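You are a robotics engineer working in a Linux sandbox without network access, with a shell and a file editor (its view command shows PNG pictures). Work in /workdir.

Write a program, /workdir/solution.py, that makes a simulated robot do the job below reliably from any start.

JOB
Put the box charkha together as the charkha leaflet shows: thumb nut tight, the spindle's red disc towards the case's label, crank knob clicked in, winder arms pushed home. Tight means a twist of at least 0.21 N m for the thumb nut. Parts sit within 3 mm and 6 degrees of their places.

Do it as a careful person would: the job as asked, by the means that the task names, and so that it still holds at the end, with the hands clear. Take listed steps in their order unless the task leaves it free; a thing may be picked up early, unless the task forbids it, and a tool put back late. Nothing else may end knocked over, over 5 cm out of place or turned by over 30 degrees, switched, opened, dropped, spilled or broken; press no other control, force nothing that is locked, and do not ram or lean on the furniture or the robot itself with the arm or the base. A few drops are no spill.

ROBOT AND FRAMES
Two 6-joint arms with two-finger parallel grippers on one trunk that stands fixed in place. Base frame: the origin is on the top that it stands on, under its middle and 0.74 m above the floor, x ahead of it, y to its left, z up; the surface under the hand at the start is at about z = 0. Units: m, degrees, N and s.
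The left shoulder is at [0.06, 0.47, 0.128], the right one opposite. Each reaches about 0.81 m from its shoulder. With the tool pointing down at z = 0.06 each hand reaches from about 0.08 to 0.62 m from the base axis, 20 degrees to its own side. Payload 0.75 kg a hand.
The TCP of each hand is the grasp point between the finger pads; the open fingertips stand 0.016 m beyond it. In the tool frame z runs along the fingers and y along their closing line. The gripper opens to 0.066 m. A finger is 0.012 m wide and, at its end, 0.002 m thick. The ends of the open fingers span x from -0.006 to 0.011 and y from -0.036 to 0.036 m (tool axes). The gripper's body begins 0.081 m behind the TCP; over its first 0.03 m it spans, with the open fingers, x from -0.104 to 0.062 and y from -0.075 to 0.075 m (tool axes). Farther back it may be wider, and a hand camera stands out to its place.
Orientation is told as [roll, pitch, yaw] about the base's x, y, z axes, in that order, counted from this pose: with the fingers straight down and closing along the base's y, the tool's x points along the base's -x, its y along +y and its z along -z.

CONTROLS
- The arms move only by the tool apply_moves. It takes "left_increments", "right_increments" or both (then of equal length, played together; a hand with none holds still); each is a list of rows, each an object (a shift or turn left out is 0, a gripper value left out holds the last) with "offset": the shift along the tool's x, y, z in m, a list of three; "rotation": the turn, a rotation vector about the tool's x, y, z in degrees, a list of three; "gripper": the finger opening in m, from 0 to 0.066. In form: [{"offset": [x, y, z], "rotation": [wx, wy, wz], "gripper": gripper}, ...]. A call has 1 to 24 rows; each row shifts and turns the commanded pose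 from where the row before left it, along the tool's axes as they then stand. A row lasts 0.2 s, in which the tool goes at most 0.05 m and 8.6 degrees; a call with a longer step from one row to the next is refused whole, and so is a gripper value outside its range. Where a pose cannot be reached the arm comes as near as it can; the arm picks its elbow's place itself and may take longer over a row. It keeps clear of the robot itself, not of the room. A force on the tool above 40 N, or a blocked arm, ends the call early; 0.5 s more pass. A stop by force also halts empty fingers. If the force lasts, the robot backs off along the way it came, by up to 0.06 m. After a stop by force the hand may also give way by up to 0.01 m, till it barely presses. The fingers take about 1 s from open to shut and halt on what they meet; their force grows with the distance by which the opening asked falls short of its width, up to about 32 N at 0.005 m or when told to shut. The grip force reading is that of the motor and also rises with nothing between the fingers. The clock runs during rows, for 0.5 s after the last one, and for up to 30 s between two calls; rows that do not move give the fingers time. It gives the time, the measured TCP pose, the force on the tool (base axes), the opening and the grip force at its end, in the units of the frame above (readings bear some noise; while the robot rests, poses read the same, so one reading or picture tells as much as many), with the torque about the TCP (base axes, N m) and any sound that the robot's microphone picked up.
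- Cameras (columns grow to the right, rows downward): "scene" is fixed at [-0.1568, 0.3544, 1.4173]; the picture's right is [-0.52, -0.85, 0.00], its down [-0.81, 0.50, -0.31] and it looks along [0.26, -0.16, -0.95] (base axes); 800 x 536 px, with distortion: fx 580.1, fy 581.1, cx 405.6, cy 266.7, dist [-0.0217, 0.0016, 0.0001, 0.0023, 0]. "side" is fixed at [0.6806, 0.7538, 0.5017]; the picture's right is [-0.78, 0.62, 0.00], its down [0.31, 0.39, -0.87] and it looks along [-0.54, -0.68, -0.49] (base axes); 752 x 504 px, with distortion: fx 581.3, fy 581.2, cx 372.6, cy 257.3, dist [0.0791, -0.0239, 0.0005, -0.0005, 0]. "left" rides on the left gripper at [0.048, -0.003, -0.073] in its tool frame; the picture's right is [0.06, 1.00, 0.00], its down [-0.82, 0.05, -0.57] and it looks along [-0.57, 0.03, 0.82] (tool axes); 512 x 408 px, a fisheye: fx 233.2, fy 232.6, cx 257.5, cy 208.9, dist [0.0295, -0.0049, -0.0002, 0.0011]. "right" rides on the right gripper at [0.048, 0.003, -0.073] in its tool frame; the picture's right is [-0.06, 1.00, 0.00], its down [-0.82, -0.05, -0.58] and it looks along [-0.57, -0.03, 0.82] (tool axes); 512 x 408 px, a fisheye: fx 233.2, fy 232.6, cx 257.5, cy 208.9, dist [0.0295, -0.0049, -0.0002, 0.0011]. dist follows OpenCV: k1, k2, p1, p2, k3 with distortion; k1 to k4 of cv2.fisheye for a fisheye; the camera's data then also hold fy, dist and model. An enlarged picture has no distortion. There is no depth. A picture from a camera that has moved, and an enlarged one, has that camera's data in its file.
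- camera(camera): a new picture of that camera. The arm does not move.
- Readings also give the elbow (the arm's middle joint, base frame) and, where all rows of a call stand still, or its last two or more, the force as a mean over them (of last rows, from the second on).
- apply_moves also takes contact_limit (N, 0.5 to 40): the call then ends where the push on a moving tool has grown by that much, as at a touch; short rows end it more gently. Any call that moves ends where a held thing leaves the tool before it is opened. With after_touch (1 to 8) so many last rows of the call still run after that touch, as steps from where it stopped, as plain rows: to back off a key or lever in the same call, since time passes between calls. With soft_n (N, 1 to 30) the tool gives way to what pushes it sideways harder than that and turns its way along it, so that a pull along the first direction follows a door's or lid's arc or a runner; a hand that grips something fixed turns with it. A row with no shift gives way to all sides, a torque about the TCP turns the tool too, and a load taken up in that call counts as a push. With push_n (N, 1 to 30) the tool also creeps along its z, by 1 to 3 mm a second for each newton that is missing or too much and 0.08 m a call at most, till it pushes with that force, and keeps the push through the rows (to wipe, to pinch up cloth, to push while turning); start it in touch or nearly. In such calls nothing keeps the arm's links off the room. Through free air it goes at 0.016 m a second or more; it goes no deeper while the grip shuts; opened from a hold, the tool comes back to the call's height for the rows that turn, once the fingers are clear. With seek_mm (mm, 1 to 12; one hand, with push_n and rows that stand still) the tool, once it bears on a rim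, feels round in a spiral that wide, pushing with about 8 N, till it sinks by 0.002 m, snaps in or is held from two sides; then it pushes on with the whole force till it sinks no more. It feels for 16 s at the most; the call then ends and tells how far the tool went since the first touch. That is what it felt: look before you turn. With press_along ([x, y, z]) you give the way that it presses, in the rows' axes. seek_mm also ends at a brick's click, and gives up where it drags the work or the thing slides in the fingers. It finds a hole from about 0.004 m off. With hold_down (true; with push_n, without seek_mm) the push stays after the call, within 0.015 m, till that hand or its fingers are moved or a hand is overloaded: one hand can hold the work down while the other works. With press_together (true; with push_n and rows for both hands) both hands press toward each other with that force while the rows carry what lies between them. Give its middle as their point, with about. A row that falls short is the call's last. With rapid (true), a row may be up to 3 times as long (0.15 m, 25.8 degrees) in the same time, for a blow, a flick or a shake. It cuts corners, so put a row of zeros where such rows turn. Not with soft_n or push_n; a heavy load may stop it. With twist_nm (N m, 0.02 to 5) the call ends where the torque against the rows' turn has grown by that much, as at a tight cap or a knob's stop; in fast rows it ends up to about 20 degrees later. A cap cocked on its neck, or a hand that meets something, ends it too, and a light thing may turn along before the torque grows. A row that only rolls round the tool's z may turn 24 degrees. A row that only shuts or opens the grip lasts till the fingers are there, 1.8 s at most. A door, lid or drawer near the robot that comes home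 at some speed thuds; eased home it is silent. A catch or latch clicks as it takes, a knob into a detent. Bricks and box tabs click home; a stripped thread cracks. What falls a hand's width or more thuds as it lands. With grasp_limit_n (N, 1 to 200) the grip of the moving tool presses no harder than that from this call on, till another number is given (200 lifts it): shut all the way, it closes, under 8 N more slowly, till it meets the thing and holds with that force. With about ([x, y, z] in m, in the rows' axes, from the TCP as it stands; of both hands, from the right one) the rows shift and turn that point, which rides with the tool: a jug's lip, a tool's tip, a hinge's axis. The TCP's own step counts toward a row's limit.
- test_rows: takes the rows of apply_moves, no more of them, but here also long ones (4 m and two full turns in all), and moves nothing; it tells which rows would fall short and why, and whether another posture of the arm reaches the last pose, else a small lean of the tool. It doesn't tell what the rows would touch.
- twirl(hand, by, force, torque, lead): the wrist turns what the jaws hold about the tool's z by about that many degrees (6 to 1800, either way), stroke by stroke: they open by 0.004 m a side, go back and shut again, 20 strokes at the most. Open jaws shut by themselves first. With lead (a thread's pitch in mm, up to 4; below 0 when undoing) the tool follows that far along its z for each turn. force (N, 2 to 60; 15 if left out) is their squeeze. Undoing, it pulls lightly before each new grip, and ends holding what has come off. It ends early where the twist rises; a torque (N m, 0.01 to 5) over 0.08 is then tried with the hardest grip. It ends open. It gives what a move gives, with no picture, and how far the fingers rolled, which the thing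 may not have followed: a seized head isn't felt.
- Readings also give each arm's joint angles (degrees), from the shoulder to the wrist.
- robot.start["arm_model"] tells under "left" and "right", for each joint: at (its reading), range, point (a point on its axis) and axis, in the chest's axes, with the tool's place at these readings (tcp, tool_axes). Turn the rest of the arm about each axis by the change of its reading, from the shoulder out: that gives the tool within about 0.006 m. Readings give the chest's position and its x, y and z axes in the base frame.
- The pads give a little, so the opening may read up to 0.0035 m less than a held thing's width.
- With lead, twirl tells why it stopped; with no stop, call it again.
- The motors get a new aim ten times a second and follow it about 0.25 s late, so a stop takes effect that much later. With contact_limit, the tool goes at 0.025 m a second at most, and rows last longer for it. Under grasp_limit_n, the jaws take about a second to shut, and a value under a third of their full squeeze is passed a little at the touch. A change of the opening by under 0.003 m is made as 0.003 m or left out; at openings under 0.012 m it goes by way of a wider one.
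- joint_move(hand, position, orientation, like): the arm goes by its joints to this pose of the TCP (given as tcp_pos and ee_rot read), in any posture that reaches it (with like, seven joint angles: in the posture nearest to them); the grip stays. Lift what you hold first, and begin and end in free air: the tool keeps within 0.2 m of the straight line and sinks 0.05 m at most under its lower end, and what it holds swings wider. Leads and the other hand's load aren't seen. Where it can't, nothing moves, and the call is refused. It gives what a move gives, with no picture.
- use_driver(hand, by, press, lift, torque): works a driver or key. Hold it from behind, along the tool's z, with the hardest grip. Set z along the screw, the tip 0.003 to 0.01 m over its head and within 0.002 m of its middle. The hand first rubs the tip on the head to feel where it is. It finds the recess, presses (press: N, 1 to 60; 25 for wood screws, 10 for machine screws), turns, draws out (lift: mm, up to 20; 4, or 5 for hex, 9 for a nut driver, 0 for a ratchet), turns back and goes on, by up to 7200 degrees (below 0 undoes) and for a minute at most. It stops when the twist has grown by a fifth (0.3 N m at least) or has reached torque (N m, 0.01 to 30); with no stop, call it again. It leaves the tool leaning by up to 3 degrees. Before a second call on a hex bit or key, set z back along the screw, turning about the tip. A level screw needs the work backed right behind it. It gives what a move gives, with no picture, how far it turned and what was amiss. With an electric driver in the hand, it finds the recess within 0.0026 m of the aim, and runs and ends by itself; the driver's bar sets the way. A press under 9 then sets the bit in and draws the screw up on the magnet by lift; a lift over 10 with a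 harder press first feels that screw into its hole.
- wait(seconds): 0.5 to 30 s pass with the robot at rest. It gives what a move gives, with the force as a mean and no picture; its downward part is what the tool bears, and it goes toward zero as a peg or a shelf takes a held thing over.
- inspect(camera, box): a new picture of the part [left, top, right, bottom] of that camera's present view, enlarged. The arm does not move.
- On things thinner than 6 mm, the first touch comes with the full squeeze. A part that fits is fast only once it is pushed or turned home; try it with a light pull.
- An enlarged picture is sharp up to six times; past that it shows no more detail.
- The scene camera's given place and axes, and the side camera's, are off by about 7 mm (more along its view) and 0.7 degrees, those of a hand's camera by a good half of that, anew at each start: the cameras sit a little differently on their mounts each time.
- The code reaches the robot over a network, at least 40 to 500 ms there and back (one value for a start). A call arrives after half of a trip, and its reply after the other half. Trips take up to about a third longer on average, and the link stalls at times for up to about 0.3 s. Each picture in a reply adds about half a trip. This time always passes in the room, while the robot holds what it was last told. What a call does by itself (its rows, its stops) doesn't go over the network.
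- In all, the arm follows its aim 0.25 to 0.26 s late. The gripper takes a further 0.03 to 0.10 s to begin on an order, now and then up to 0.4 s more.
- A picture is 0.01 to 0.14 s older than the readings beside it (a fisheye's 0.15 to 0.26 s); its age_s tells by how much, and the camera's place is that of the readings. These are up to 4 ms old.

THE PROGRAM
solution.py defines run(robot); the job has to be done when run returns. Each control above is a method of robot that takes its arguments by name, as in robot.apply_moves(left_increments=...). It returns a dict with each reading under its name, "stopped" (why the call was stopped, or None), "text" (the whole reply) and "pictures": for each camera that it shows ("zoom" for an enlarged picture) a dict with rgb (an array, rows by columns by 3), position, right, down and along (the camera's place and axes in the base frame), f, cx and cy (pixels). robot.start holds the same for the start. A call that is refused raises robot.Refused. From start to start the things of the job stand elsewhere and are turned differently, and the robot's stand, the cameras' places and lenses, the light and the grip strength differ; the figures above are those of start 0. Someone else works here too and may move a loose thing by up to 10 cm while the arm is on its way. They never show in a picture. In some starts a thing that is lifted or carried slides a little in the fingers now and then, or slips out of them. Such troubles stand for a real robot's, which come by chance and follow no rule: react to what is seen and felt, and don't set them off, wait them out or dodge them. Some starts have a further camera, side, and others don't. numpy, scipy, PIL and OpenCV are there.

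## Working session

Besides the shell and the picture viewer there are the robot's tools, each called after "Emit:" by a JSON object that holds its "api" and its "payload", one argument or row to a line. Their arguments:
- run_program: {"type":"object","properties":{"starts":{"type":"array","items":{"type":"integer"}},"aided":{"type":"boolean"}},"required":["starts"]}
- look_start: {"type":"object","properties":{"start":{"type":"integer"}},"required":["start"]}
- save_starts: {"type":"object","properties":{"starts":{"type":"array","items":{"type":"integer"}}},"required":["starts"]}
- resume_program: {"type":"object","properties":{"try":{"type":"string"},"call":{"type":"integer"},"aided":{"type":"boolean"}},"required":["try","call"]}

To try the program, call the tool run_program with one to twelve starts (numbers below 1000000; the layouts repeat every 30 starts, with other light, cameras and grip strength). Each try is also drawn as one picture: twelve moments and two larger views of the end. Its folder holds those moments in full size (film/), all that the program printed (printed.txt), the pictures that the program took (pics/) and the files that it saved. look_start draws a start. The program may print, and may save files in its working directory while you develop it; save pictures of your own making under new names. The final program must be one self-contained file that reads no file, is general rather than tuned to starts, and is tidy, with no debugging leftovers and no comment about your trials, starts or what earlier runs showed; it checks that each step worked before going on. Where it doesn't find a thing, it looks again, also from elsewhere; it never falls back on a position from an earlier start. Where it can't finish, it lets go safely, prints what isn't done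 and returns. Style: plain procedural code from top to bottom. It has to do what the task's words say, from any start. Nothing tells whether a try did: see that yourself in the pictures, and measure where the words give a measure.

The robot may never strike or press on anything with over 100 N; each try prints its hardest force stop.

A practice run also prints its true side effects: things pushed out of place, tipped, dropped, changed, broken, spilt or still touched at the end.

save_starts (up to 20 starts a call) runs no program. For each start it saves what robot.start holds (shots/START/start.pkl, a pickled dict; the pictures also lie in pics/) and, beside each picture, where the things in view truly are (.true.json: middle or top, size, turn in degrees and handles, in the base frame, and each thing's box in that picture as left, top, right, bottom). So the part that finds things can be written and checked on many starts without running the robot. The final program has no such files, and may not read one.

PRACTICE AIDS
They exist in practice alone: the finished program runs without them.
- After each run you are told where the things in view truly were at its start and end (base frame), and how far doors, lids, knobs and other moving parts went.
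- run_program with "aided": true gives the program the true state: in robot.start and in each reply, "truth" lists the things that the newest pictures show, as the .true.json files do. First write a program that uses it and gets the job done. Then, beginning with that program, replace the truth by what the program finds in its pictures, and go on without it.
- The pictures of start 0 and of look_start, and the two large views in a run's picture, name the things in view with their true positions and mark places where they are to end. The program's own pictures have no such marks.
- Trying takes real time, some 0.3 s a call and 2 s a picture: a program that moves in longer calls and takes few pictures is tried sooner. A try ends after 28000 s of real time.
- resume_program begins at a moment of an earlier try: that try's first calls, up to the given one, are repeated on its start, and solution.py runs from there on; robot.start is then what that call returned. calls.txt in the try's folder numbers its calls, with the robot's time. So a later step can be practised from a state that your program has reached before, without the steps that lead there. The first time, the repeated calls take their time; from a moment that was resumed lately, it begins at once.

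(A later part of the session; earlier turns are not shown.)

```bash
cd /workdir; cat src/d_fit.py src/e_arm.py
```

```text
# ---------------------------------------------------------------- fitting models to pictures

def pixels(view, X):
    """Where points of the camera's frame lie in the picture."""
    x, y, z = X[..., 0], X[..., 1], X[..., 2]
    if view.get("model") == "fisheye":
        r = np.hypot(x, y) + 1e-12
        t = np.arctan2(r, z)
        k1, k2, k3, k4 = view["dist"]
        s = t * (1 + t * t * (k1 + t * t * (k2 + t * t * (k3 + t * t * k4)))) / r
    else:
        s = 1 / np.maximum(z, 1e-3)
    return np.stack([view["cx"] + view["f"] * s * x, view["cy"] + view.get("fy", view["f"]) * s * y], -1)


def in_picture(view, u, margin=4):
    h, w = view["rgb"].shape[:2]
    ok = (u[..., 0] > margin) & (u[..., 0] < w - 1 - margin) & (u[..., 1] > margin) & (u[..., 1] < h - 1 - margin)
    if view.get("model") == "fisheye":
        ok &= np.hypot(u[..., 0] - view["cx"], u[..., 1] - view["cy"]) < 0.48 * w - margin
    return ok


def tones(rgb):
    """Brightness and two hue channels, on a log scale so that shadows change only the first."""
    g = np.log(np.asarray(rgb, np.float32) + 24)
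    return np.stack([g.mean(-1) / 0.3, (g[..., 0] - g[..., 2]) / 0.22, (g[..., 0] - g[..., 1]) / 0.18], -1)


def cast(scene, eye, rays):
    """Distance to, and shaded colour of, the first solid along each ray."""
    depth = np.full(len(rays), 9.0)
    colour = np.tile(np.array(CLOTH, float), (len(rays), 1))
    for model, M in scene:
        R = M[:3, :3]
        o, d = (eye - M[:3, 3]) @ R, rays @ R
        for c in model["cells"]:
            to = c["middle"] - o
            near = np.flatnonzero(to @ to - np.maximum(d @ to, 0) ** 2 < c["radius"] ** 2)
            if len(near) == 0:
                continue
            n = c["planes"][:, :3]
            rate = d[near] @ n.T
            t = (c["planes"][:, 3] - n @ o) / np.where(rate == 0, 1e-12, rate)
            entry = np.where(rate < 0, t, -1.0)
            face = entry.argmax(1)
            first = entry[np.arange(len(near)), face]
            hit = (first > 0) & (first < np.where(rate >= 0, t, 9.0).min(1)) & (first < depth[near])
            depth[near[hit]] = first[hit]
            colour[near[hit]] = c["colour"] * (0.5 + 0.5 * np.maximum(n[face[hit]] @ R[2], -0.3))[:, None]
    return depth, colour


def outline(model, M, view, others=(), gap=5.0, most=450):
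    """Sample points on the model's visible edges, with the step in tone expected across each."""
    C = view["pose"]
    eye, E = C[:3, 3], model["edges"]
    to_eye = apply(inv(M), eye) - E[:, 0]
    front, front2 = (to_eye * E[:, 2]).sum(1) > 0, (to_eye * E[:, 3]).sum(1) > 0
    index = np.flatnonzero((front != front2) | (front & ((E[:, 2] * E[:, 3]).sum(1) < 0.87)))
    K = inv(C) @ M
    steps = np.linspace(0, 1, 9)
    ends = apply(K, E[index, :1] + steps[:, None] * (E[index, 1:2] - E[index, :1]))
    u = pixels(view, ends)
    seen = in_picture(view, u, -60) & (ends[..., 2] > 0.01)
    length = np.minimum(norm(np.diff(u, axis=1), axis=2), 300) * (seen[:, 1:] | seen[:, :-1])
    total = np.r_[0, np.cumsum(length)]
    gap = max(gap, total[-1] / (2 * most))
    at = np.arange(gap / 2, total[-1], gap)
    k = np.searchsorted(total, at) - 1
    edge, part = index[k // 8], (k % 8 + (at - total[k]) / (total[k + 1] - total[k])) / 8
    X = E[edge, 0] + part[:, None] * (E[edge, 1] - E[edge, 0])
    D = unit(E[edge, 1] - E[edge, 0])
    ok = in_picture(view, pixels(view, apply(K, X)))
    edge, part, X, D = edge[ok], part[ok], X[ok], D[ok]
    to = apply(M, X) - eye
    ray = unit(to)
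    across = unit(np.cross(ray, D @ M[:3, :3].T)) / view["f"]
    depth, colour = cast([(model, M), *others], eye, np.vstack([unit(ray + across), unit(ray - across)]))
    depth, colour = depth.reshape(2, -1), colour.reshape(2, -1, 3)
    step = tones(colour[0]) - tones(colour[1])
    slack = 0.6 * MM + 4 * norm(to, axis=1) / view["f"]
    ok = (depth.max(0) > norm(to, axis=1) - slack) & (depth.min(0) > norm(to, axis=1) - 6 * slack)
    ok &= norm(step, axis=1) > 0.4
    return {"X": X[ok], "D": D[ok], "step": unit(step[ok]), "edge": edge[ok], "part": part[ok],
            "weight": np.minimum(1, norm(step[ok], axis=1) / 2)}


def linearise(samples, M, view):
    """Pixels and normals of the samples, and how the pixels move with a twist of the model."""
    K = inv(view["pose"]) @ M
    X = samples["X"]
    P = apply(K, X)
    u = pixels(view, P)
    J = np.stack([(pixels(view, P + 1e-6 * K[:3, a]) - u) / 1e-6 for a in range(3)], 2)
    tangent = unit((J @ samples["D"][..., None])[..., 0])
    return u, np.c_[-tangent[:, 1], tangent[:, 0]], np.concatenate([J, np.cross(X[:, None], J)], 2)


def toned(view, level=0):
    """The picture's tones, halved in size so many times."""
    levels = view.setdefault("tones", [])
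    while len(levels) <= level:
        levels.append(cv2.pyrDown(levels[-1]) if levels else tones(view["rgb"]))
    return levels[level]


def likeness(change, step):
    """How well measured changes in tone agree with the expected steps, from 0 to 1."""
    along = np.maximum((change * step).sum(-1), 0) ** 2
    return along / (along + 0.25) * along / ((change * change).sum(-1) + 1e-6)


def read_at(image, u):
    u = u.astype(np.float32)
    return cv2.remap(image, u[..., 0], u[..., 1], cv2.INTER_LINEAR, borderMode=cv2.BORDER_REPLICATE)


def search(sets, M, spread, rng, count=700):
    """A coarse-to-fine random search for the twist that lays the samples on like edges."""
    lin = []
    for view, samples in sets:
        pick = slice(None, None, 1 + len(samples["X"]) * len(sets) // 160)
        lin.append((view, samples["step"][pick].astype(np.float32), samples["weight"][pick],
                    *[a[pick] for a in linearise(samples, M, view)]))
    x = rng.standard_normal((count, 6)) @ spread.T
    x[0], size, to_sigma = 0, 1.0, inv(spread)
    while True:
        score, finest = -0.01 * (norm(x @ to_sigma.T, axis=1) ** 2) / 6, True
        for view, step, weight, u, n, J in lin:
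            reach = size * np.sqrt(((n[:, None] @ J @ spread) ** 2).sum((1, 2)).mean())
            level = int(np.clip(np.ceil(np.log2(reach / 3.5)), 0, 4))
            finest &= reach < 1.6
            at = (u + (x @ J.reshape(-1, 6).T).reshape(len(x), -1, 2)) / 2 ** level
            image = toned(view, level)
            change = read_at(image, at + 1.3 * n) - read_at(image, at - 1.3 * n)
            score += likeness(change, step) @ weight / weight.sum() / len(lin)
        best = x[np.argsort(-score)[:12]]
        if finest or size < 0.02:
            return best[0]
        size /= 2
        x = best[np.arange(count // 2) % 12] + size * rng.standard_normal((count // 2, 6)) @ spread.T
        x[:12] = best


def edge_offsets(view, samples, u, n, reach):
    """For each sample, the distance along its normal to the likeliest edge, and that edge's likeness."""
    s = np.arange(-reach - 3, reach + 3.01, 0.5)
    line = u[:, None] + s[:, None] * n[:, None]
    side = 1.5 * np.c_[n[:, 1], -n[:, 0]][:, None]
    profile = sum(read_at(toned(view), line + k * side) for k in (-1, 0, 1)) / 3
    k = np.arange(-5, 6) * 0.5
    kernel = k * np.exp(-k * k / 1.3)
    change = cv2.filter2D(profile, -1, (3 * kernel / (kernel @ k))[None].astype(np.float32))[:, 5:-5]
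    s = s[6:-6]
    along = (change * samples["step"][:, None]).sum(2)
    peak = (along[:, 1:-1] > along[:, :-2]) & (along[:, 1:-1] >= along[:, 2:])
    like = likeness(change[:, 1:-1], samples["step"][:, None]) * peak
    j, i = (like * np.exp(-(s / reach) ** 2)).argmax(1), np.arange(len(u))
    a, b, c = along[i, j], along[i, j + 1], along[i, j + 2]
    return s[j] + np.clip(0.25 * (a - c) / np.minimum(a - 2 * b + c, -1e-6), -0.5, 0.5), like[i, j]


def fit(model, start, views, sigma, others=(), coarse=True):
    """Fit a model to pictures. sigma says how far it may be from start, along and about its own axes.

    Returns the pose, the share of its outline that lies on like edges, and the pose's covariance.
    """
    spread = np.diag(sigma) if np.ndim(sigma) == 1 else sigma
    prior = inv(spread @ spread.T)
    M, H, score = start, prior, 0.0
    for stage, reaches in enumerate([(), (4, 3), (2.5, 2, 2)]):
        if stage == 0 and not coarse:
            continue
        sets = [(v, outline(model, M, v, others)) for v in views]
        sets = [(v, s) for v, s in sets if len(s["X"]) >= 8]
        if not sets:
            return start, 0.0, inv(prior)
        if stage == 0:
            M = M @ twist(search(sets, M, spread, np.random.default_rng(0)))
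        for reach in reaches:
            rows = []
            for view, samples in sets:
                u, n, J = linearise(samples, M, view)
                d, like = edge_offsets(view, samples, u, n, reach)
                rows.append(np.c_[(n[:, None] @ J)[:, 0], d, like, samples["weight"]])
            rows = np.vstack(rows)
            J, d, like, weight = rows[:, :6], *rows[:, 6:].T
            x, away = np.zeros(6), untwist(inv(start) @ M)
            for _ in range(4):
                w = like * weight / (1 + ((d - J @ x) / (0.35 * reach)) ** 2) ** 2
                H = prior + J.T @ (J * w[:, None])
                x = np.linalg.solve(H, J.T @ (w * d) - prior @ away)
            M = M @ twist(x)
            score = np.average(np.minimum(1, like / 0.4) * (np.abs(d - J @ x) < 1.2), weights=weight)
    return M, score, inv(H)


# ---------------------------------------------------------------- the arms

DOWN = np.diag([-1.0, 1.0, -1.0])
UPPER_ARM, FOREARM, HAND = np.array([0.05955, 0, 0.3]), 0.3, 0.1997
LOWEST = np.radians([-165, -95, 22, -150, 15, -168])
HIGHEST = np.radians([165, 66, 168, 150, 122, 168])
OPEN = 66

arms = {}


class Trouble(Exception):
    """An attempt at a step did not work out."""


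def links(arm, q):
    """The elbow, the wrist and the tool's pose for the joint angles q."""
    R = rot_z(q[0]) @ rot_y(q[1])
    elbow = arm["shoulder"] + R @ UPPER_ARM
    R = R @ rot_y(q[2])
    wrist = elbow + R[:, 2] * FOREARM
    R = R @ rot_z(q[3]) @ rot_y(q[4]) @ rot_z(q[5])
    return elbow, wrist, pose(R, wrist + R[:, 2] * HAND)


def joint_angles(arm, M):
    w = M[:3, 3] - M[:3, 2] * HAND - arm["shoulder"]
    d, upper, crank = norm(w), norm(UPPER_ARM), np.arctan2(UPPER_ARM[0], UPPER_ARM[2])
    bend = np.arccos(max(-1, min(1, (d * d - upper ** 2 - FOREARM ** 2) / (2 * upper * FOREARM))))
    lean = np.arctan2(np.hypot(w[0], w[1]), w[2]) - np.arctan2(FOREARM * np.sin(bend), upper + FOREARM * np.cos(bend))
    W = (rot_z(heading(w)) @ rot_y(lean + bend)).T @ M[:3, :3]
    return np.array([heading(w), lean - crank, bend + crank, np.arctan2(W[1, 2], W[0, 2]),
                     np.arccos(max(-1, min(1, W[2, 2]))), np.arctan2(W[2, 1], -W[2, 0])])


def tool_pose(arm, q=None):
    """Where the tool truly is when the joints read q, by the arm's calibration."""
    return shift(*arm["errors"][6:]) @ links(arm, (arm["q"] if q is None else q) + arm["errors"][:6])[2]


def aim(arm, M):
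    """The joint readings at which the tool truly is at M."""
    return joint_angles(arm, shift(*-arm["errors"][6:]) @ M) - arm["errors"][:6]


def in_range(q, slack=0.0):
    return bool((q > LOWEST - slack).all() and (q < HIGHEST + slack).all())


def droop(q):
    """How far each joint's command lies from the middle of the band in which its friction holds it."""
    return np.radians([0, -0.6 - np.sin(q[1] + 0.2), -0.48 * np.sin(q[1] + q[2]), 0, 0, 0])


def friction(q):
    """How far each joint trails its command while it turns."""
    return np.radians([0.33, 0.55 + 0.3 * abs(np.sin(q[1] + 0.2)), 0.42, 0.14, 0.18, 0.28])


def take_readings(reply):
    for name, arm in arms.items():
        R = Rotation.from_euler("xyz", reply[name + "_ee_rot"], degrees=True).as_matrix()
        arm["q"] = joint_angles(arm, pose(R @ DOWN, reply[name + "_tcp_pos"]))
        arm["width"] = reply[name + "_grip_width"] / MM
        arm["force"] = np.array(reply[name + "_contact_force"])
    return reply


def set_up_arms(robot):
    arms.clear()
    for name in ("left", "right"):
        shoulder = np.add(robot.start["arm_model"][name]["point"][1], robot.start["chest position"])
        arms[name] = {"name": name, "robot": robot, "shoulder": shoulder, "errors": np.zeros(9), "trim": np.zeros(6),
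                      "opening": OPEN, "held": None, "sightings": []}
    take_readings(robot.start)
    for name, arm in arms.items():
        arm["mount"] = inv(tool_pose(arm)) @ camera_pose(robot.start["pictures"][name])
        lose_command(arm)


def lose_command(arm):
    """After a call that moved the commanded pose by itself, that pose is known only roughly."""
    arm["command"], arm["exact"] = arm["q"] + droop(arm["q"]), False


def renew_command(arm):
    """In free air, set the commanded pose anew if it is known only roughly."""
    if arm["exact"]:
        return
    q = np.clip(arm["q"] + droop(arm["q"]), LOWEST, HIGHEST)
    M = links(arm, q)[2]
    try:
        take_readings(arm["robot"].joint_move(
            hand=arm["name"], position=M[:3, 3].tolist(),
            orientation=Rotation.from_matrix(M[:3, :3] @ DOWN).as_euler("xyz", degrees=True).tolist()))
        arm["command"], arm["exact"] = q, True
    except arm["robot"].Refused:
        pass


def play(arm, commands, **options):
    """Take the commanded joint angles through these values, a row each or more. Returns the last reply."""
    rows, last = [], arm["command"]
    for command in commands:
        count = 1
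        while True:
            poses = [links(arm, q)[2] for q in np.linspace(last, command, count + 1)]
            steps = [untwist(inv(A) @ B) for A, B in zip(poses, poses[1:])]
            if all(norm(s[:3]) < 0.045 and norm(s[3:]) < 8.4 * DEG for s in steps):
                break
            count += 1 + count // 8
        rows += [{"offset": s[:3].tolist(), "rotation": np.degrees(s[3:]).tolist()} for s in steps]
        last = command
    if arm["opening"] != arm.get("told"):
        rows[0]["gripper"] = arm["opening"] * MM
        arm["told"] = arm["opening"]
    for k in range(0, len(rows), 24):
        reply = take_readings(arm["robot"].apply_moves(**{arm["name"] + "_increments": rows[k:k + 24]}, **options))
        if reply["stopped"] or "out of reach" in reply["text"]:
            lose_command(arm)
            note("cut short", arm["name"], reply["stopped"], [t for t in reply["text"].split("\n") if "reach" in t])  #DBG
            reply["stopped"] = reply["stopped"] or "out of reach"
            return reply
    arm["command"] = last
    if "push_n" in options:
        lose_command(arm)
    return reply


def follow(arm, path, **options):
    """Lead the joints along a path of readings, allowing for their droop and friction."""
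    commands = []
    for before, q in zip([arm["q"], *path], path):
        step = q - before
        way = np.clip(step / (0.06 * np.abs(step).max() + 1e-9), -1, 1)
        commands.append(q + droop(q) + arm["trim"] + way * friction(q))
    return play(arm, commands + commands[-1:], **options)


def slide(arm, goal, step=0.02, start=None, **options):
    """Move the tool in a straight line."""
    start = tool_pose(arm) if start is None else start
    way, turn = goal[:3, 3] - start[:3, 3], rotvec(inv(start) @ goal)
    count = int(max(norm(way) / step, norm(turn) / (8 * DEG))) + 1
    path = [aim(arm, pose(start[:3, :3] @ rot(turn * s), start[:3, 3] + way * s))
            for s in np.arange(1, count + 1) / count]
    if not all(in_range(q, 4 * DEG) for q in path):
        raise Trouble("a straight move is out of reach")
    return follow(arm, path, **options)


def rest(arm, seconds=0.5):
    return take_readings(arm["robot"].wait(seconds=seconds))


def set_fingers(arm, width):
    """Open or shut the fingers with the arm slack, so that it does not spring when they let go."""
    arm["opening"] = width
    return play(arm, [arm["q"] + droop(arm["q"]) if arm["exact"] else arm["command"]] * 3)
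```

```bash
cd /workdir; cat src/f_clear.py src/g_look.py dev/hooks.py dev/x_survey.py dev/lib.py dev/truth.py dev/d_case.py
```

```text
# ---------------------------------------------------------------- keeping clear of things

things = []


@lru_cache(None)
def skin_of(kind):
    return skin(MODELS[kind], {"leaflet": 10, "mast": 12, "arm base": 12, "case": 5}.get(kind, 3.5) * MM)


def add_thing(kind, M, **more):
    things.append({"kind": kind, "pose": M, "fitted": False, **more})
    return things[-1]


def of_kind(kind):
    return [t for t in things if t["kind"] == kind]


def in_hand(thing):
    return any(arm["held"] is thing for arm in arms.values())


def obstacles(*but):
    """Surface points of all that stands on the table."""
    return np.vstack([apply(t["pose"], t["points"] if "points" in t else skin_of(t["kind"])) for t in things
                      if not in_hand(t) and not any(t is b for b in but)]).astype(np.float32)


def gap_to(model, M, points, most=0.03):
    """How far a model at M keeps from the points and from the table, up to most."""
    points = points[(np.abs(points - M[:3, 3]) < 0.27).all(1)]
    local, gap = (points - M[:3, 3]) @ M[:3, :3], most
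    for c in model["cells"]:
        gap = min(gap, (c["corners"] @ M[2, :3]).min() + M[2, 3] + 3 * MM)
        near = local[(np.abs(local - c["middle"]) < c["radius"] + most).all(1)]
        if len(near):
            gap = min(gap, (near @ c["planes"][:, :3].T - c["planes"][:, 3]).max(1).min())
    return gap


def arm_gap(arm, q, opening, points, load=None):
    """How far the hand, with its load, and the forearm keep from the points and from the upper arm."""
    elbow, wrist, _ = links(arm, q)
    M = tool_pose(arm, q)
    hand = gripper(round(opening))
    gap = min(gap_to(hand, M, points), gap_to(hand, M, np.linspace(arm["shoulder"], elbow, 12), 0.07) - 0.04)
    high = points[points[:, 2] > min(elbow[2], wrist[2]) - 0.08]
    if len(high):
        along = np.clip((high - elbow) @ (wrist - elbow) / FOREARM ** 2, 0, 1)
        gap = min(gap, norm(high - elbow - along[:, None] * (wrist - elbow), axis=1).min() - 0.045)
    if load:
        gap = min(gap, gap_to(MODELS[load["kind"]], M @ load["grip"], points))
    return gap


def raised(arm, M, height):
    """Joint angles with the tool at that height over M, drawn towards the shoulder if it cannot reach."""
    inward = unit((arm["shoulder"] - M[:3, 3]) * (1, 1, 0))
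    rise = max(0, height - M[2, 3])
    for pull in np.linspace(0, 1.2 * rise, 9):
        q = aim(arm, shift(*(inward * pull + UP * rise)) @ M)
        if in_range(q, 2 * DEG):
            return q


def spaced(arm, a, b, gap):
    """Joint angles on the way from a to b, with the hand moving about so far from one to the next."""
    A, B = tool_pose(arm, a), tool_pose(arm, b)
    way = norm(A[:3, 3] - B[:3, 3]) + 0.12 * np.abs(b - a)[3:].max()
    return list(np.linspace(a, b, int(way / gap) + 2)[1:])


def route(arm, goal):
    """The lowest way to the goal, up, across and down, that keeps well clear of everything."""
    points, here, end = obstacles(), tool_pose(arm), aim(arm, goal)

    def gap(q):
        return arm_gap(arm, q, max(arm["width"], arm["opening"]), points, arm["held"])

    least = min(gap(arm["q"]), gap(end), 4 * MM) - 2 * MM
    for height in (0, 0.07, 0.1, 0.13, 0.16, 0.2, 0.25, 0.31):
        first, last = raised(arm, here, height), raised(arm, goal, height)
        if first is None or last is None:
            continue
        if all(gap(q) > 12 * MM for q in [first, *spaced(arm, first, last, 0.015)]) and all(
                gap(q) > least for q in spaced(arm, arm["q"], first, 0.015) + spaced(arm, last, end, 0.015)):
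            return [q for a, b in ((arm["q"], first), (first, last), (last, end)) if np.abs(a - b).max() > 1e-3
                    for q in (np.linspace(a, b, 2)[1:] if a is first else spaced(arm, a, b, 0.03))]


def travel(arm, goal):
    """Take the tool to the goal through free air."""
    for other in arms.values():
        if other is not arm and not other.get("parked"):
            park(other)
    arm["parked"] = False
    go(arm, goal)


def go(arm, goal):
    path = route(arm, goal) if in_range(aim(arm, goal), 2 * DEG) else None
    if path is None:
        raise Trouble("there is no clear way for the %s hand" % arm["name"])
    stopped = path and follow(arm, path)["stopped"]
    if stopped:
        raise Trouble("the %s hand was stopped on its way (%s)" % (arm["name"], stopped))
    renew_command(arm)


def park(arm):
    side = np.sign(arm["shoulder"][1])
    go(arm, pose(rot_z(-0.3 * side) @ DOWN, (0.3, 0.45 * side, 0.27)))
    arm["parked"] = True


# ---------------------------------------------------------------- looking

def camera_pose(picture):
    U, _, V = np.linalg.svd(np.c_[picture["right"], picture["down"], picture["along"]])
    return pose(U @ V, picture["position"])


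def aimed(view):
    """The view, with the camera's pose by the arm's present calibration."""
    arm = arms[view["arm"]]
    view["tool"] = tool_pose(arm, view["q"])
    view["pose"] = view["tool"] @ arm["mount"]
    return view


def take_picture(arm, points=None, margin=14):
    """A picture by the hand's camera; given points, an enlarged one of what lies round them."""
    if points is None:
        reply = arm["robot"].camera(camera=arm["name"])
    else:
        u = pixels(arm["robot"].start["pictures"][arm["name"]], apply(inv(tool_pose(arm) @ arm["mount"]), points))
        half = float(np.clip((u.max(0) - u.min(0)).max() / 2 + margin, 45, 150))
        x, y = np.clip((u.max(0) + u.min(0)) / 2, half, (512 - half, 408 - half)).tolist()
        reply = arm["robot"].inspect(camera=arm["name"], box=[x - half, y - half, x + half, y + half])
    view = dict(next(iter(reply["pictures"].values())), arm=arm["name"], q=arm["q"], width=arm["width"])
    keep(view)  #DBG
    return aimed(view)


def viewpoints(arm, target, distance, way=-UP, yaws=range(0, 360, 30)):
    """Tool poses from which the camera has a free view of the target, the likeliest first."""
    sight = DOWN @ unit(np.array([-0.12, 0, 1]))
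    ways = [way] + [rot(lean * DEG * unit(np.cross(way, (np.cos(a), np.sin(a), 0.01)))) @ way
                    for lean in (12, 24, 36, 48) for a in np.arange(8) * np.pi / 4]
    found = []
    for w in ways:
        for yaw in yaws:
            R = turn_onto(rot_z(yaw * DEG) @ sight, w) @ rot_z(yaw * DEG) @ DOWN
            M = pose(R, target - w * distance - R @ arm["mount"][:3, 3])
            q = aim(arm, M)
            if in_range(q, -4 * DEG):
                found.append((np.arccos(min(1, w @ way)) + 0.05 * np.abs(q - arm["q"]).sum(), len(found), M, q))
    points = obstacles()
    return (M for _, _, M, q in sorted(found) if arm_gap(arm, q, OPEN, points, arm["held"]) > 20 * MM)


def look_at(arm, target, distance, **more):
    """Go and take a picture of the target, or return None if the hand cannot get there."""
    for _, M in zip(range(3), viewpoints(arm, target, distance, **more)):
        try:
            travel(arm, M)
        except Trouble:
            continue
        return take_picture(arm)


# ---- development hooks
import pickle as _pk, time as _tm
_LOG = {"n": 0, "t0": _tm.time(), "views": []}
def note(*a):
    with np.printoptions(precision=2, suppress=True, linewidth=200):
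        t = " ".join(("%.2f" % x if isinstance(x, float) else str(x)) for x in a)
    open("log.txt", "a").write("[%d %.0fs cpu%.0f c%d] %s\n" % (_LOG["n"], _tm.time() - _LOG["t0"], _tm.process_time(), _LOG.get("calls", 0), t))
def keep(view):
    view["n"] = _LOG["n"]; _LOG["n"] += 1
    arm = arms[view["arm"]]
    _LOG["views"].append({k: v for k, v in view.items() if k != "rgb"} | dict(errors=arm["errors"].copy(), mount=arm["mount"].copy(), shoulder=arm["shoulder"]))
    _pk.dump(_LOG["views"], open("views.pkl", "wb"))
def run(robot):
    set_up_arms(robot)
    things.clear()
    add_thing("mast", np.eye(4))
    for arm in arms.values():
        add_thing("arm base", shift(*arm["shoulder"][:2], 0))
    guess = add_thing("unknown", np.eye(4), points=np.array([(x, y, min(.27,max(0.09,(x-.48)*1.4))) for x in np.arange(.1, .8, .02) for y in np.arange(-.6, .33, .02)]))
    for arm in arms.values():
        renew_command(arm)
    for name, ys in (("right", (-0.32, -0.06)), ("left", (0.18, 0.44))):
        arm = arms[name]
        travel(arm, pose(DOWN, (0.3, 0.25 * np.sign(ys[0]), 0.2)))
        for g in (20, 66):
            set_fingers(arm, g)
            take_picture(arm)
            take_picture(arm, apply(tool_pose(arm), np.array([(0, s * (g / 2 + 12), z) for s in (1, -1) for z in (-10, 16)]) * MM))
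        for k, y in enumerate(ys):
            for x in (0.09, 0.3, 0.5)[::1 - 2 * k]:
                v = look_at(arm, np.array([x, y, 0]), 0.33, yaws=(-15, 0, 15))
                note(name, x, y, v and v["tool"][:3, 3], v and np.degrees(v["q"]))
        for yaw, dist in ((-90, .24), (90, .24)):
            v = look_at(arm, np.array([.28, 0.0 if name == "right" else .13, 0.02]), dist, yaws=(yaw - 20, yaw, yaw + 20))
            note(name, yaw, v and v["tool"][:3, 3], v and np.degrees(v["q"]))
import glob,pickle,sys,json,time,os
exec(compile(''.join(open(f).read() for f in sorted(glob.glob('/workdir/src/*.py'))),'src','exec'))
from PIL import Image
from sheet import sheet
np.set_printoptions(precision=2,suppress=True,linewidth=200)
def note(*a): print(*[('%.2f'%x if isinstance(x,float) else x) for x in a])
def keep(v): pass
def rundir(r): return glob.glob(f'/workdir/runs/{r}')[0]
def views_of(run,idx=None):
    d=rundir(run); V=pickle.load(open(d+'/views.pkl','rb'))
    F=[f for f in sorted(glob.glob(d+'/pics/*.png')) if not os.path.basename(f).startswith('000_')]
    F=F[len(F)-len(V):] if len(F)>len(V)+1 else F
    out=[]
    for k in (range(len(V)) if idx is None else idx):
        V[k]['rgb']=np.array(Image.open(F[k]).convert('RGB')); out.append(V[k])
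    return out
def draw(v,items,others=(),scale=1,gamma=.8):
    im=cv2.resize((255*(v['rgb']/255.)**gamma).astype(np.uint8),None,fx=scale,fy=scale,interpolation=cv2.INTER_CUBIC)
    for k,(m,M) in enumerate(items):
        s=outline(m,M,v,[o for j,o in enumerate(items) if j!=k]+list(others),4/scale,1500)
        for p in (pixels(v,apply(inv(v['pose'])@M,s['X']))+.5)*scale-.5:
            x,y=int(round(p[0])),int(round(p[1])); im[y,x:x+2]=[(0,255,0),(0,255,255),(255,0,255)][k%3]
    return im
import json,pickle,glob,numpy as np
def truth(s):
    out={}
    for f in sorted(glob.glob(f'/workdir/shots/{s}/pics/*.true.json')):
        for t in json.load(open(f))['things']:
            out[(t['name'],tuple(t['centre']))]=t
    return sorted(out.values(),key=lambda t:t['name'])
def start(s): return pickle.load(open(f'/workdir/shots/{s}/start.pkl','rb'))
from core import *
def fingers(g):
    out=[]
    for s in (1,-1):
        f=loft([rect(-20.3,17.8,s*(g/2+5.1),s*(g/2+25.2),-35),rect(-1.9,8,s*(g/2-.05),s*(g/2+1.5),15.9)],BLACK)
        f['edges']=f['edges'][4:]
        out+=[f,bulk(box(-30,28,s*(g/2+5),s*(g/2+70),-68,-27,BLACK))]
    return join(*out)
BACK=[(bulk(box(-900,900,-900,900,300,310,(340,340,340))),np.eye(4))]
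def case(L=190,W=80,rim=22,wall=7,floor=14,sx=-108,sh=40,a1=-22,h1=86,a2=105,h2=64,r=3,rs=3,ch=1,cz=1.5,rx0=-166,rx1=-126,ry=33,rw=3,rh=18,rt=20):
    pin=lambda x,h,r: lathe([(r,floor),(r,h-cz),(r-ch,h)],STEEL,x,0,12)
    rail=lambda y: loft([[(x,y-rw,floor),(x,y+rw,floor),(x,y+rw,rh),(x,y,rt),(x,y-rw,rh)] for x in (rx0,rx1)],ROSE)
    shell=loft([rect(-L,L,-W,W,0),rect(-L,L,-W,W,rim),rect(-L+wall,L-wall,-W+wall,W-wall,rim+1e-4),rect(-L+wall,L-wall,-W+wall,W-wall,floor)],TEAK)
    shell['cells']=[]
    walls=[box(-L,L,-W,W,0,floor,TEAK),box(-L,L,-W,-W+wall,0,rim,TEAK),box(-L,L,W-wall,W,0,rim,TEAK),box(-L,-L+wall,-W,W,0,rim,TEAK),box(L-wall,L,-W,W,0,rim,TEAK)]
    return join(shell,*map(bulk,walls),pin(sx,sh,rs),pin(a1,h1,r),pin(a2,h2,r),rail(ry),rail(-ry))
def mounts(run):
    out={}
    for h,o in (('left',0),('right',41)):
        V=[load(run,o+i) for i in range(2)]
        for v in V: v['pose']=MOUNT[h]
        M,sc,_=fit(fingers(66),np.eye(4),V,[.004]*3+[.004]*3,BACK); out[h]=inv(M)@MOUNT[h]
    return out
if __name__=='__main__':
  import time
  m=case(); out=[]; F=fingers(66); t0=time.time()
  for s,c in ((0,[.25,.03]),(2,[.25,.03]),(3,[.25,.03]),(5,[.3,.08])):
    W=upright([*c,0],-np.pi/2); run=f'007_start{s}'; mt=mounts(run); sc=[]
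    for i in range(len(glob.glob(f'/workdir/runs/{run}/p0*.pkl'))):
        v=load(run,i)
        if v['tag']=='case':
            oth=[(F,v['pose']@inv(mt[v['cam']]))]
            M,q,_=fit(m,W,[v],about(v['pose'],W,.006,.035),oth)
            M,q,_=fit(m,M,[v],about(v['pose'],M,.003,.015),oth); sc.append(q)
        if v['tag'] in('case','casez'): out.append((s,i,v['tag'],M,W,oth,q,mt[v['cam']]))
    print(np.round(sc,2),time.time()-t0)
  pickle.dump(out,open('casefits.pkl','wb'))
```

```bash
cd /workdir; cat dev/core.py dev/sheet.py; ls runs runs/010* | head -80; cat runs/010*/log.txt; ls shots/0 shots/0/pics
```

```text
import glob as _g
exec(compile(''.join(open('/workdir/src/'+f).read() for f in ('a_math.py','b_solids.py','d_fit.py')),'core','exec'))
import pickle,json,glob,inspect as _insp
from PIL import Image
from sheet import sheet
import kin
CLOTH=(95,115,135); TEAK=(170,115,78); BEECH=(225,178,112); ROSE=(105,64,58); STEEL=(170,158,145); BLACK=(62,60,60); BRASS=(205,165,60); RED=(215,40,45); HOLE=(45,32,22); ALU=(190,192,192)
def campose(p):
    U,_,Vt=np.linalg.svd(np.c_[p['right'],p['down'],p['along']]); return pose(U@Vt,p['position'])
def load(run,i):
    d=glob.glob(f'/workdir/runs/{run}*')[0]
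    v=pickle.load(open(f'{d}/p{i:03d}.pkl','rb')); v['pose']=campose(v); return v
def loadz(run,i,kind='zoom'):
    d=glob.glob(f'/workdir/runs/{run}*')[0]
    p=json.load(open(f'{d}/pics/{i:03d}_{kind}.json')); p['rgb']=np.array(Image.open(f'{d}/pics/{i:03d}_{kind}.png').convert('RGB')); p['pose']=campose(p); return p
def draw(v,items,others=(),scale=1,gamma=.8):
    im=cv2.resize((255*(v['rgb']/255.)**gamma).astype(np.uint8),None,fx=scale,fy=scale,interpolation=cv2.INTER_CUBIC)
    for k,(m,M) in enumerate(items):
        s=outline(m,M,v,[o for j,o in enumerate(items) if j!=k]+list(others),5/scale,1500)
        for p in (pixels(v,apply(inv(v['pose'])@M,s['X']))+.5)*scale-.5:
            x,y=int(round(p[0])),int(round(p[1])); im[y,x:x+2]=[(0,255,0),(0,255,255),(255,0,255)][k%3]
    return im
def defaults(f): return {k:v.default for k,v in _insp.signature(f).parameters.items() if v.default is not _insp.Parameter.empty}
def fitdims(build,P,free,groups,reaches=(6,5,4,4,3,3,2,2,2),prior=2.,sig=(.005,.03),anchor=False):
    """groups: dict(views=[..], M=pose, others=fn(view)->list, kw=fn(view)->extra build args)"""
    P=dict(P); P0=dict(P); nv=len(groups); nf=len(free)
    for g in groups: g.setdefault('M0',g['M'].copy())
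    for it,reach in enumerate(reaches):
        cache={}
        H=np.zeros((6*nv+nf,)*2); g0=np.zeros(6*nv+nf); stats=[]
        for k,g in enumerate(groups):
            M=g['M']
            for v in g['views']:
                kw=g['kw'](v) if 'kw' in g else {}; key=str(kw)
                if key not in cache: cache[key]=(build(**P,**kw),[build(**{**P,f:P[f]+.01},**kw)['edges'] for f in free])
                m,ms=cache[key]
                s=outline(m,M,v,g['others'](v) if 'others' in g else (),4,600)
                if len(s['X'])<5: continue
                u,n,J2=linearise(s,M,v); d,w=edge_offsets(v,s,u,n,reach)
                J=np.zeros((len(u),6+nf)); J[:,:6]=(n[:,None]@J2)[:,0]
                for a,E in enumerate(ms):
                    e=s['edge']; X=E[e,0]+s['part'][:,None]*(E[e,1]-E[e,0]); J[:,6+a]=((X-s['X'])*J[:,:3]).sum(1)/.01
                stats.append((np.r_[6*k+np.arange(6),6*nv+np.arange(nf)],J,d,w*s['weight']))
            pr=np.r_[[1/sig[0]**2]*3,[1/sig[1]**2]*3]
            H[6*k+np.arange(6),6*k+np.arange(6)]+=pr
            if anchor: g0[6*k:6*k+6]-=pr*untwist(inv(g['M0'])@M)
        for a,f in enumerate(free): H[6*nv+a,6*nv+a]+=4/prior**2; g0[6*nv+a]+=(P0[f]-P[f])*4/prior**2
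        x=np.zeros(6*nv+nf)
        for _ in range(4):
            HH=H.copy(); gg=g0.copy()
            for ix,J,d,w in stats:
                ww=w/(1+((d-J@x[ix])/(reach*.35))**2)**2; HH[np.ix_(ix,ix)]+=J.T@(J*ww[:,None]); gg[ix]+=J.T@(d*ww)
            x=np.linalg.solve(HH,gg)
        for k,g in enumerate(groups): g['M']=g['M']@twist(x[6*k:6*k+6])
        for a,f in enumerate(free): P[f]+=x[6*nv+a]
    sd=np.sqrt(np.diag(inv(HH)))
    print(' '.join('%s=%.2f(%.2f)'%(k,P[k],sd[6*nv+a]) for a,k in enumerate(free)))
    q=[float(((np.abs(d)<1)&(w>.1)).mean()) for ix,J,d,w in stats]; print('inliers',np.round(q if len(q)<14 else np.percentile(q,[0,10,50,90]),2))
    return P
def pnp(v,M,X,U):
    X=np.array(X,float)*MM; K=inv(v['pose'])
    s=least_squares(lambda x:np.r_[(pixels(v,apply(K@M@twist(x),X))-U).ravel(),x[:3]/.02,x[3:]/.1],np.zeros(6))
    return M@twist(s.x)
def about(C,M,st,sr):
    """spread (object twist) for camera-centred uncertainty"""
    K=inv(M)@C; R=K[:3,:3]; p=K[:3,3]; A=np.zeros((6,6)); A[:3,:3]=R*st; A[3:,3:]=R*sr; A[:3,3:]=np.cross(p,R.T).T*sr
    return A
MOUNT={h:pose(kin.ex(np.zeros(3))@np.linalg.svd(np.array([[.0595*s,-.8158,-.5753],[.9982,.0487*s,.0344*s],[.0,-.5762,.8173]]))[0]@np.linalg.svd(np.array([[.0595*s,-.8158,-.5753],[.9982,.0487*s,.0344*s],[.0,-.5762,.8173]]))[2],[.048,-.003*s,-.0733]) for h,s in (('left',1),('right',-1))}
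import sys,pickle,glob
from PIL import Image,ImageDraw
def sheet(ims,out,cols=3,w=512,h=512):
    rows=(len(ims)+cols-1)//cols
    W=Image.new('RGB',(cols*w,rows*h))
    for i,(tag,im) in enumerate(ims):
        im=Image.fromarray(im) if not isinstance(im,Image.Image) else im.copy()
        k=min(w/im.width,h/im.height); im=im.resize((int(im.width*k),int(im.height*k)),Image.LANCZOS) if k!=1 else im
        ImageDraw.Draw(im).text((3,3),tag,fill='yellow'); W.paste(im,((i%cols)*w,(i//cols)*h))
    W.save(out)
if __name__=='__main__':
    run=glob.glob('/workdir/runs/'+sys.argv[1]+'*')[0]
    idx=eval(sys.argv[2]); ims=[]
    for i in idx:
        p=pickle.load(open(f'{run}/p{i:03d}.pkl','rb')); ims.append((f"{i} {p['tag']}",p['rgb']))
    sheet(ims,'/workdir/dev/s.png' if len(sys.argv)<5 else sys.argv[4],int(sys.argv[3]) if len(sys.argv)>3 else 3)
runs:
003_start0
004_start0
005_start1
005_start6
006_start0
007_start0
007_start2
007_start3
007_start5
008_start19
008_start22
008_start7
009_start19
009_start7
010_start0
010_start1

runs/010_start0:
calls.txt
film
film.png
log.txt
pics
printed.txt
solution.py
views.pkl

runs/010_start1:
calls.txt
film
film.png
log.txt
pics
printed.txt
solution.py
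views.pkl
[5 23s cpu0 c0] right 0.09 -0.32 [ 0.12 -0.31  0.25] [ 61.69 -33.11 116.09   4.95 101.46  47.29]
[6 28s cpu0 c0] right 0.30 -0.32 [ 0.34 -0.34  0.25] [22.97 -5.92 92.68  4.34 98.75 38.33]
[7 32s cpu0 c0] right 0.50 -0.32 [ 0.49 -0.33  0.25] [17.72 14.22 66.76  0.12 93.61 32.42]
[8 38s cpu1 c0] right 0.50 -0.06 [ 0.46 -0.13  0.24] [36.95 21.42 60.58  7.53 80.04 34.61]
[9 41s cpu1 c0] right 0.30 -0.06 [ 0.34 -0.07  0.25] [ 52.79  32.09  38.17   6.76 111.99  69.91]
[9 43s cpu1 c0] cut short right None ["right hand out of reach, approached as far as the arm can: row 5 (row 5: the arm would meet the robot's body; short by 0.01 m and 2.0 degrees)"]
[9 44s cpu1 c0] cut short right None ["right hand out of reach, approached as far as the arm can: row 1 (row 1: the arm would meet the robot's body; short by 0.007 m and 7.0 degrees)"]
[9 45s cpu1 c0] cut short right None ["right hand out of reach, approached as far as the arm can: row 1 (row 1: the arm would meet the robot's body; short by 0.002 m and 3.0 degrees)"]
[9 45s cpu1 c0] right 0.09 -0.06 None None
[10 52s cpu1 c0] right -90 [ 0.29 -0.04  0.18] [ 59.29  22.96  67.17   5.46  85.48 129.46]
[11 60s cpu1 c0] right 90 [0.3  0.   0.19] [61.58 33.78 48.58  4.6  94.07 -8.3 ]
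[16 83s cpu1 c0] left 0.09 0.18 [0.13 0.18 0.25] [-73.63  -8.76  95.66  -5.9   96.52 -59.23]
[17 87s cpu1 c0] left 0.30 0.18 [0.34 0.19 0.25] [-42.15   9.52  73.47  -5.68 100.67 -58.22]
[18 91s cpu1 c0] left 0.50 0.18 [0.48 0.19 0.25] [-34.    30.77  40.35   1.75 103.81 -48.5 ]
[19 96s cpu1 c0] left 0.50 0.44 [0.5  0.42 0.26] [ -9.67  16.95  62.08   6.97  99.96 -24.29]
[20 100s cpu1 c0] left 0.30 0.44 [0.34 0.45 0.25] [ -1.97 -11.2   98.33  -2.08  99.35 -17.  ]
[21 104s cpu1 c0] left 0.09 0.44 [0.13 0.45 0.25] [ -8.11 -51.88 124.36  -2.93 113.08 -24.04]
[22 111s cpu1 c0] left -90 [0.29 0.09 0.18] [-58.75  21.56  69.61   1.23  95.42  11.49]
[23 120s cpu1 c0] left 90 [0.29 0.17 0.18] [ -49.67    2.39   96.16   -6.04   77.94 -118.3 ]
[5 27s cpu0 c0] right 0.09 -0.32 [ 0.13 -0.31  0.25] [ 60.35 -32.75 115.62   5.22 101.73  46.23]
[6 32s cpu0 c0] right 0.30 -0.32 [ 0.34 -0.33  0.25] [23.7  -5.96 92.6   4.13 98.91 39.22]
[7 36s cpu0 c0] right 0.50 -0.32 [ 0.48 -0.33  0.25] [17.9  13.82 67.27  0.02 93.42 32.88]
[8 41s cpu1 c0] right 0.50 -0.06 [ 0.46 -0.13  0.24] [37.08 21.28 61.27  7.36 79.46 34.67]
[9 46s cpu1 c0] right 0.30 -0.06 [ 0.33 -0.07  0.25] [ 53.09  30.85  40.87   6.76 110.66  69.85]
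[9 48s cpu1 c0] cut short right None ["right hand out of reach, approached as far as the arm can: row 5 (row 5: the arm would meet the robot's body; short by 0.012 m and 2.0 degrees)"]
[9 50s cpu1 c0] cut short right None ["right hand out of reach, approached as far as the arm can: row 1 (row 1: the arm would meet the robot's body; short by 0.006 m and 5.0 degrees)"]
[9 52s cpu1 c0] cut short right None ["right hand out of reach, approached as far as the arm can: row 1 (row 1: the arm would meet the robot's body; short by 0.005 m and 6.0 degrees)"]
[9 52s cpu1 c0] right 0.09 -0.06 None None
[10 59s cpu1 c0] right -90 [ 0.29 -0.04  0.18] [ 60.    22.91  67.02   5.16  85.33 130.01]
[11 67s cpu1 c0] right 90 [ 0.3  -0.    0.18] [61.32 33.56 49.16  4.6  93.72 -8.38]
[16 94s cpu1 c0] left 0.09 0.18 [0.13 0.17 0.25] [-73.56  -8.18  94.93  -5.87  96.92 -59.07]
[17 99s cpu1 c0] left 0.30 0.18 [0.34 0.19 0.25] [-41.98   8.85  75.07  -5.82 100.06 -58.17]
[18 104s cpu1 c0] left 0.50 0.18 [0.5  0.23 0.25] [-25.15  26.9   47.94  -8.37  99.2  -40.89]
[19 108s cpu1 c0] left 0.50 0.44 [0.5  0.42 0.26] [ -9.86  17.41  61.62   6.85 100.29 -24.77]
[20 114s cpu1 c0] left 0.30 0.44 [0.34 0.45 0.25] [ -2.27 -11.28  98.16  -2.07  99.29 -17.7 ]
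[21 119s cpu1 c0] left 0.09 0.44 [0.13 0.45 0.25] [ -6.95 -51.58 124.27  -2.68 112.88 -22.99]
[22 127s cpu1 c0] left -90 [0.29 0.09 0.18] [-58.88  22.06  68.82   1.46  95.86  11.39]
[23 136s cpu1 c0] left 90 [0.29 0.17 0.18] [ -49.46    2.17   96.59   -5.99   77.63 -118.48]
shots/0:
pics
start.pkl

shots/0/pics:
000_left.json
000_left.png
000_left.true.json
000_right.json
000_right.png
000_right.true.json
000_scene.json
000_scene.png
000_scene.true.json
000_side.json
000_side.png
000_side.true.json
```

View /workdir/start0/pics/000_scene.png

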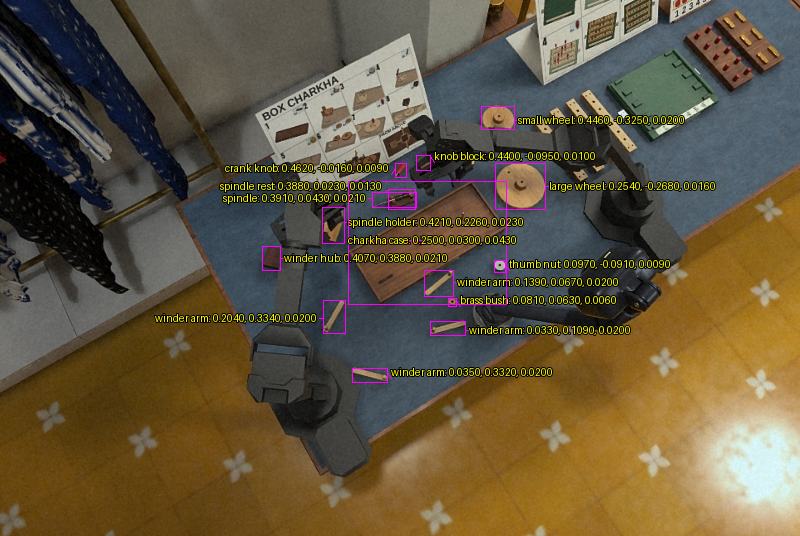

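View /workdir/start0/pics/000_side.png

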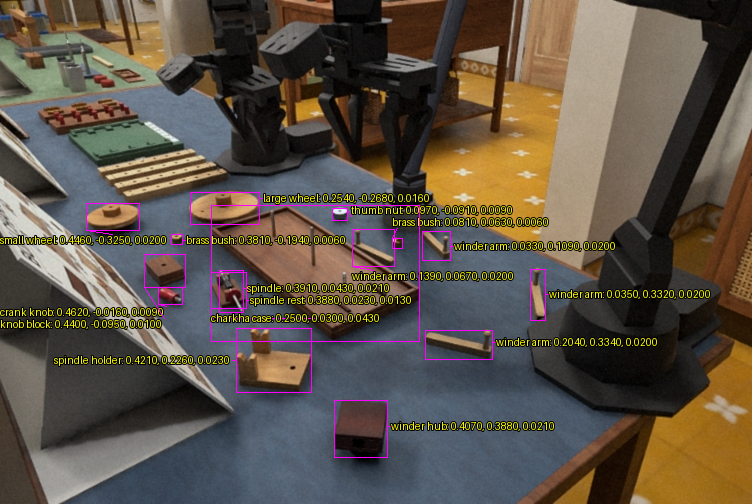

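```bash
cd /workdir; ls runs/003_start0 runs/003_start0/pics runs/004_start0/pics | head -90; ls dev/*.png pics | head -40; cat runs/010_start0/calls.txt | head -30
```

```text
runs/003_start0:
calls.txt
case.png
case_side.png
film
film.png
leaf.png
leaf1.png
leaf2.png
leaf3.png
leaf4.png
leafr.png
leafr2.png
leafr3.png
parts_side.png
pics
printed.txt
solution.py

runs/003_start0/pics:
000_left.json
000_left.png
000_right.json
000_right.png
000_scene.json
000_scene.png
000_side.json
000_side.png
001_zoom.json
001_zoom.png
002_zoom.json
002_zoom.png
003_zoom.json
003_zoom.png
004_zoom.json
004_zoom.png
005_zoom.json
005_zoom.png
006_zoom.json
006_zoom.png
007_zoom.json
007_zoom.png
008_zoom.json
008_zoom.png
009_zoom.json
009_zoom.png
010_zoom.json
010_zoom.png
011_zoom.json
011_zoom.png

runs/004_start0/pics:
000_left.json
000_left.png
000_right.json
000_right.png
000_scene.json
000_scene.png
000_side.json
000_side.png
059_left.json
059_left.png
060_zoom.json
060_zoom.png
067_left.json
067_left.png
069_left.json
069_left.png
dev/m0.png
dev/m1.png
dev/m2.png
dev/s.png

pics:
1 0.8 s joint_move
2 1.6 s joint_move
3 3.5 s apply_moves
4 5.5 s apply_moves
5 6.7 s apply_moves
6 6.8 s camera
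7 7.0 s inspect
8 8.3 s apply_moves
9 8.4 s camera
10 8.6 s inspect
11 10.5 s apply_moves
12 10.6 s camera
13 12.7 s apply_moves
14 12.8 s camera
15 14.5 s apply_moves
16 14.6 s camera
17 16.5 s apply_moves
18 16.7 s camera
19 18.4 s apply_moves
20 18.5 s camera
21 20.2 s apply_moves
22 21.0 s apply_moves
23 21.8 s apply_moves
24 24.8 s apply_moves
25 25.6 s joint_move
26 25.7 s camera
27 30.4 s apply_moves
28 30.6 s camera
29 34.3 s apply_moves
30 36.3 s apply_moves
```

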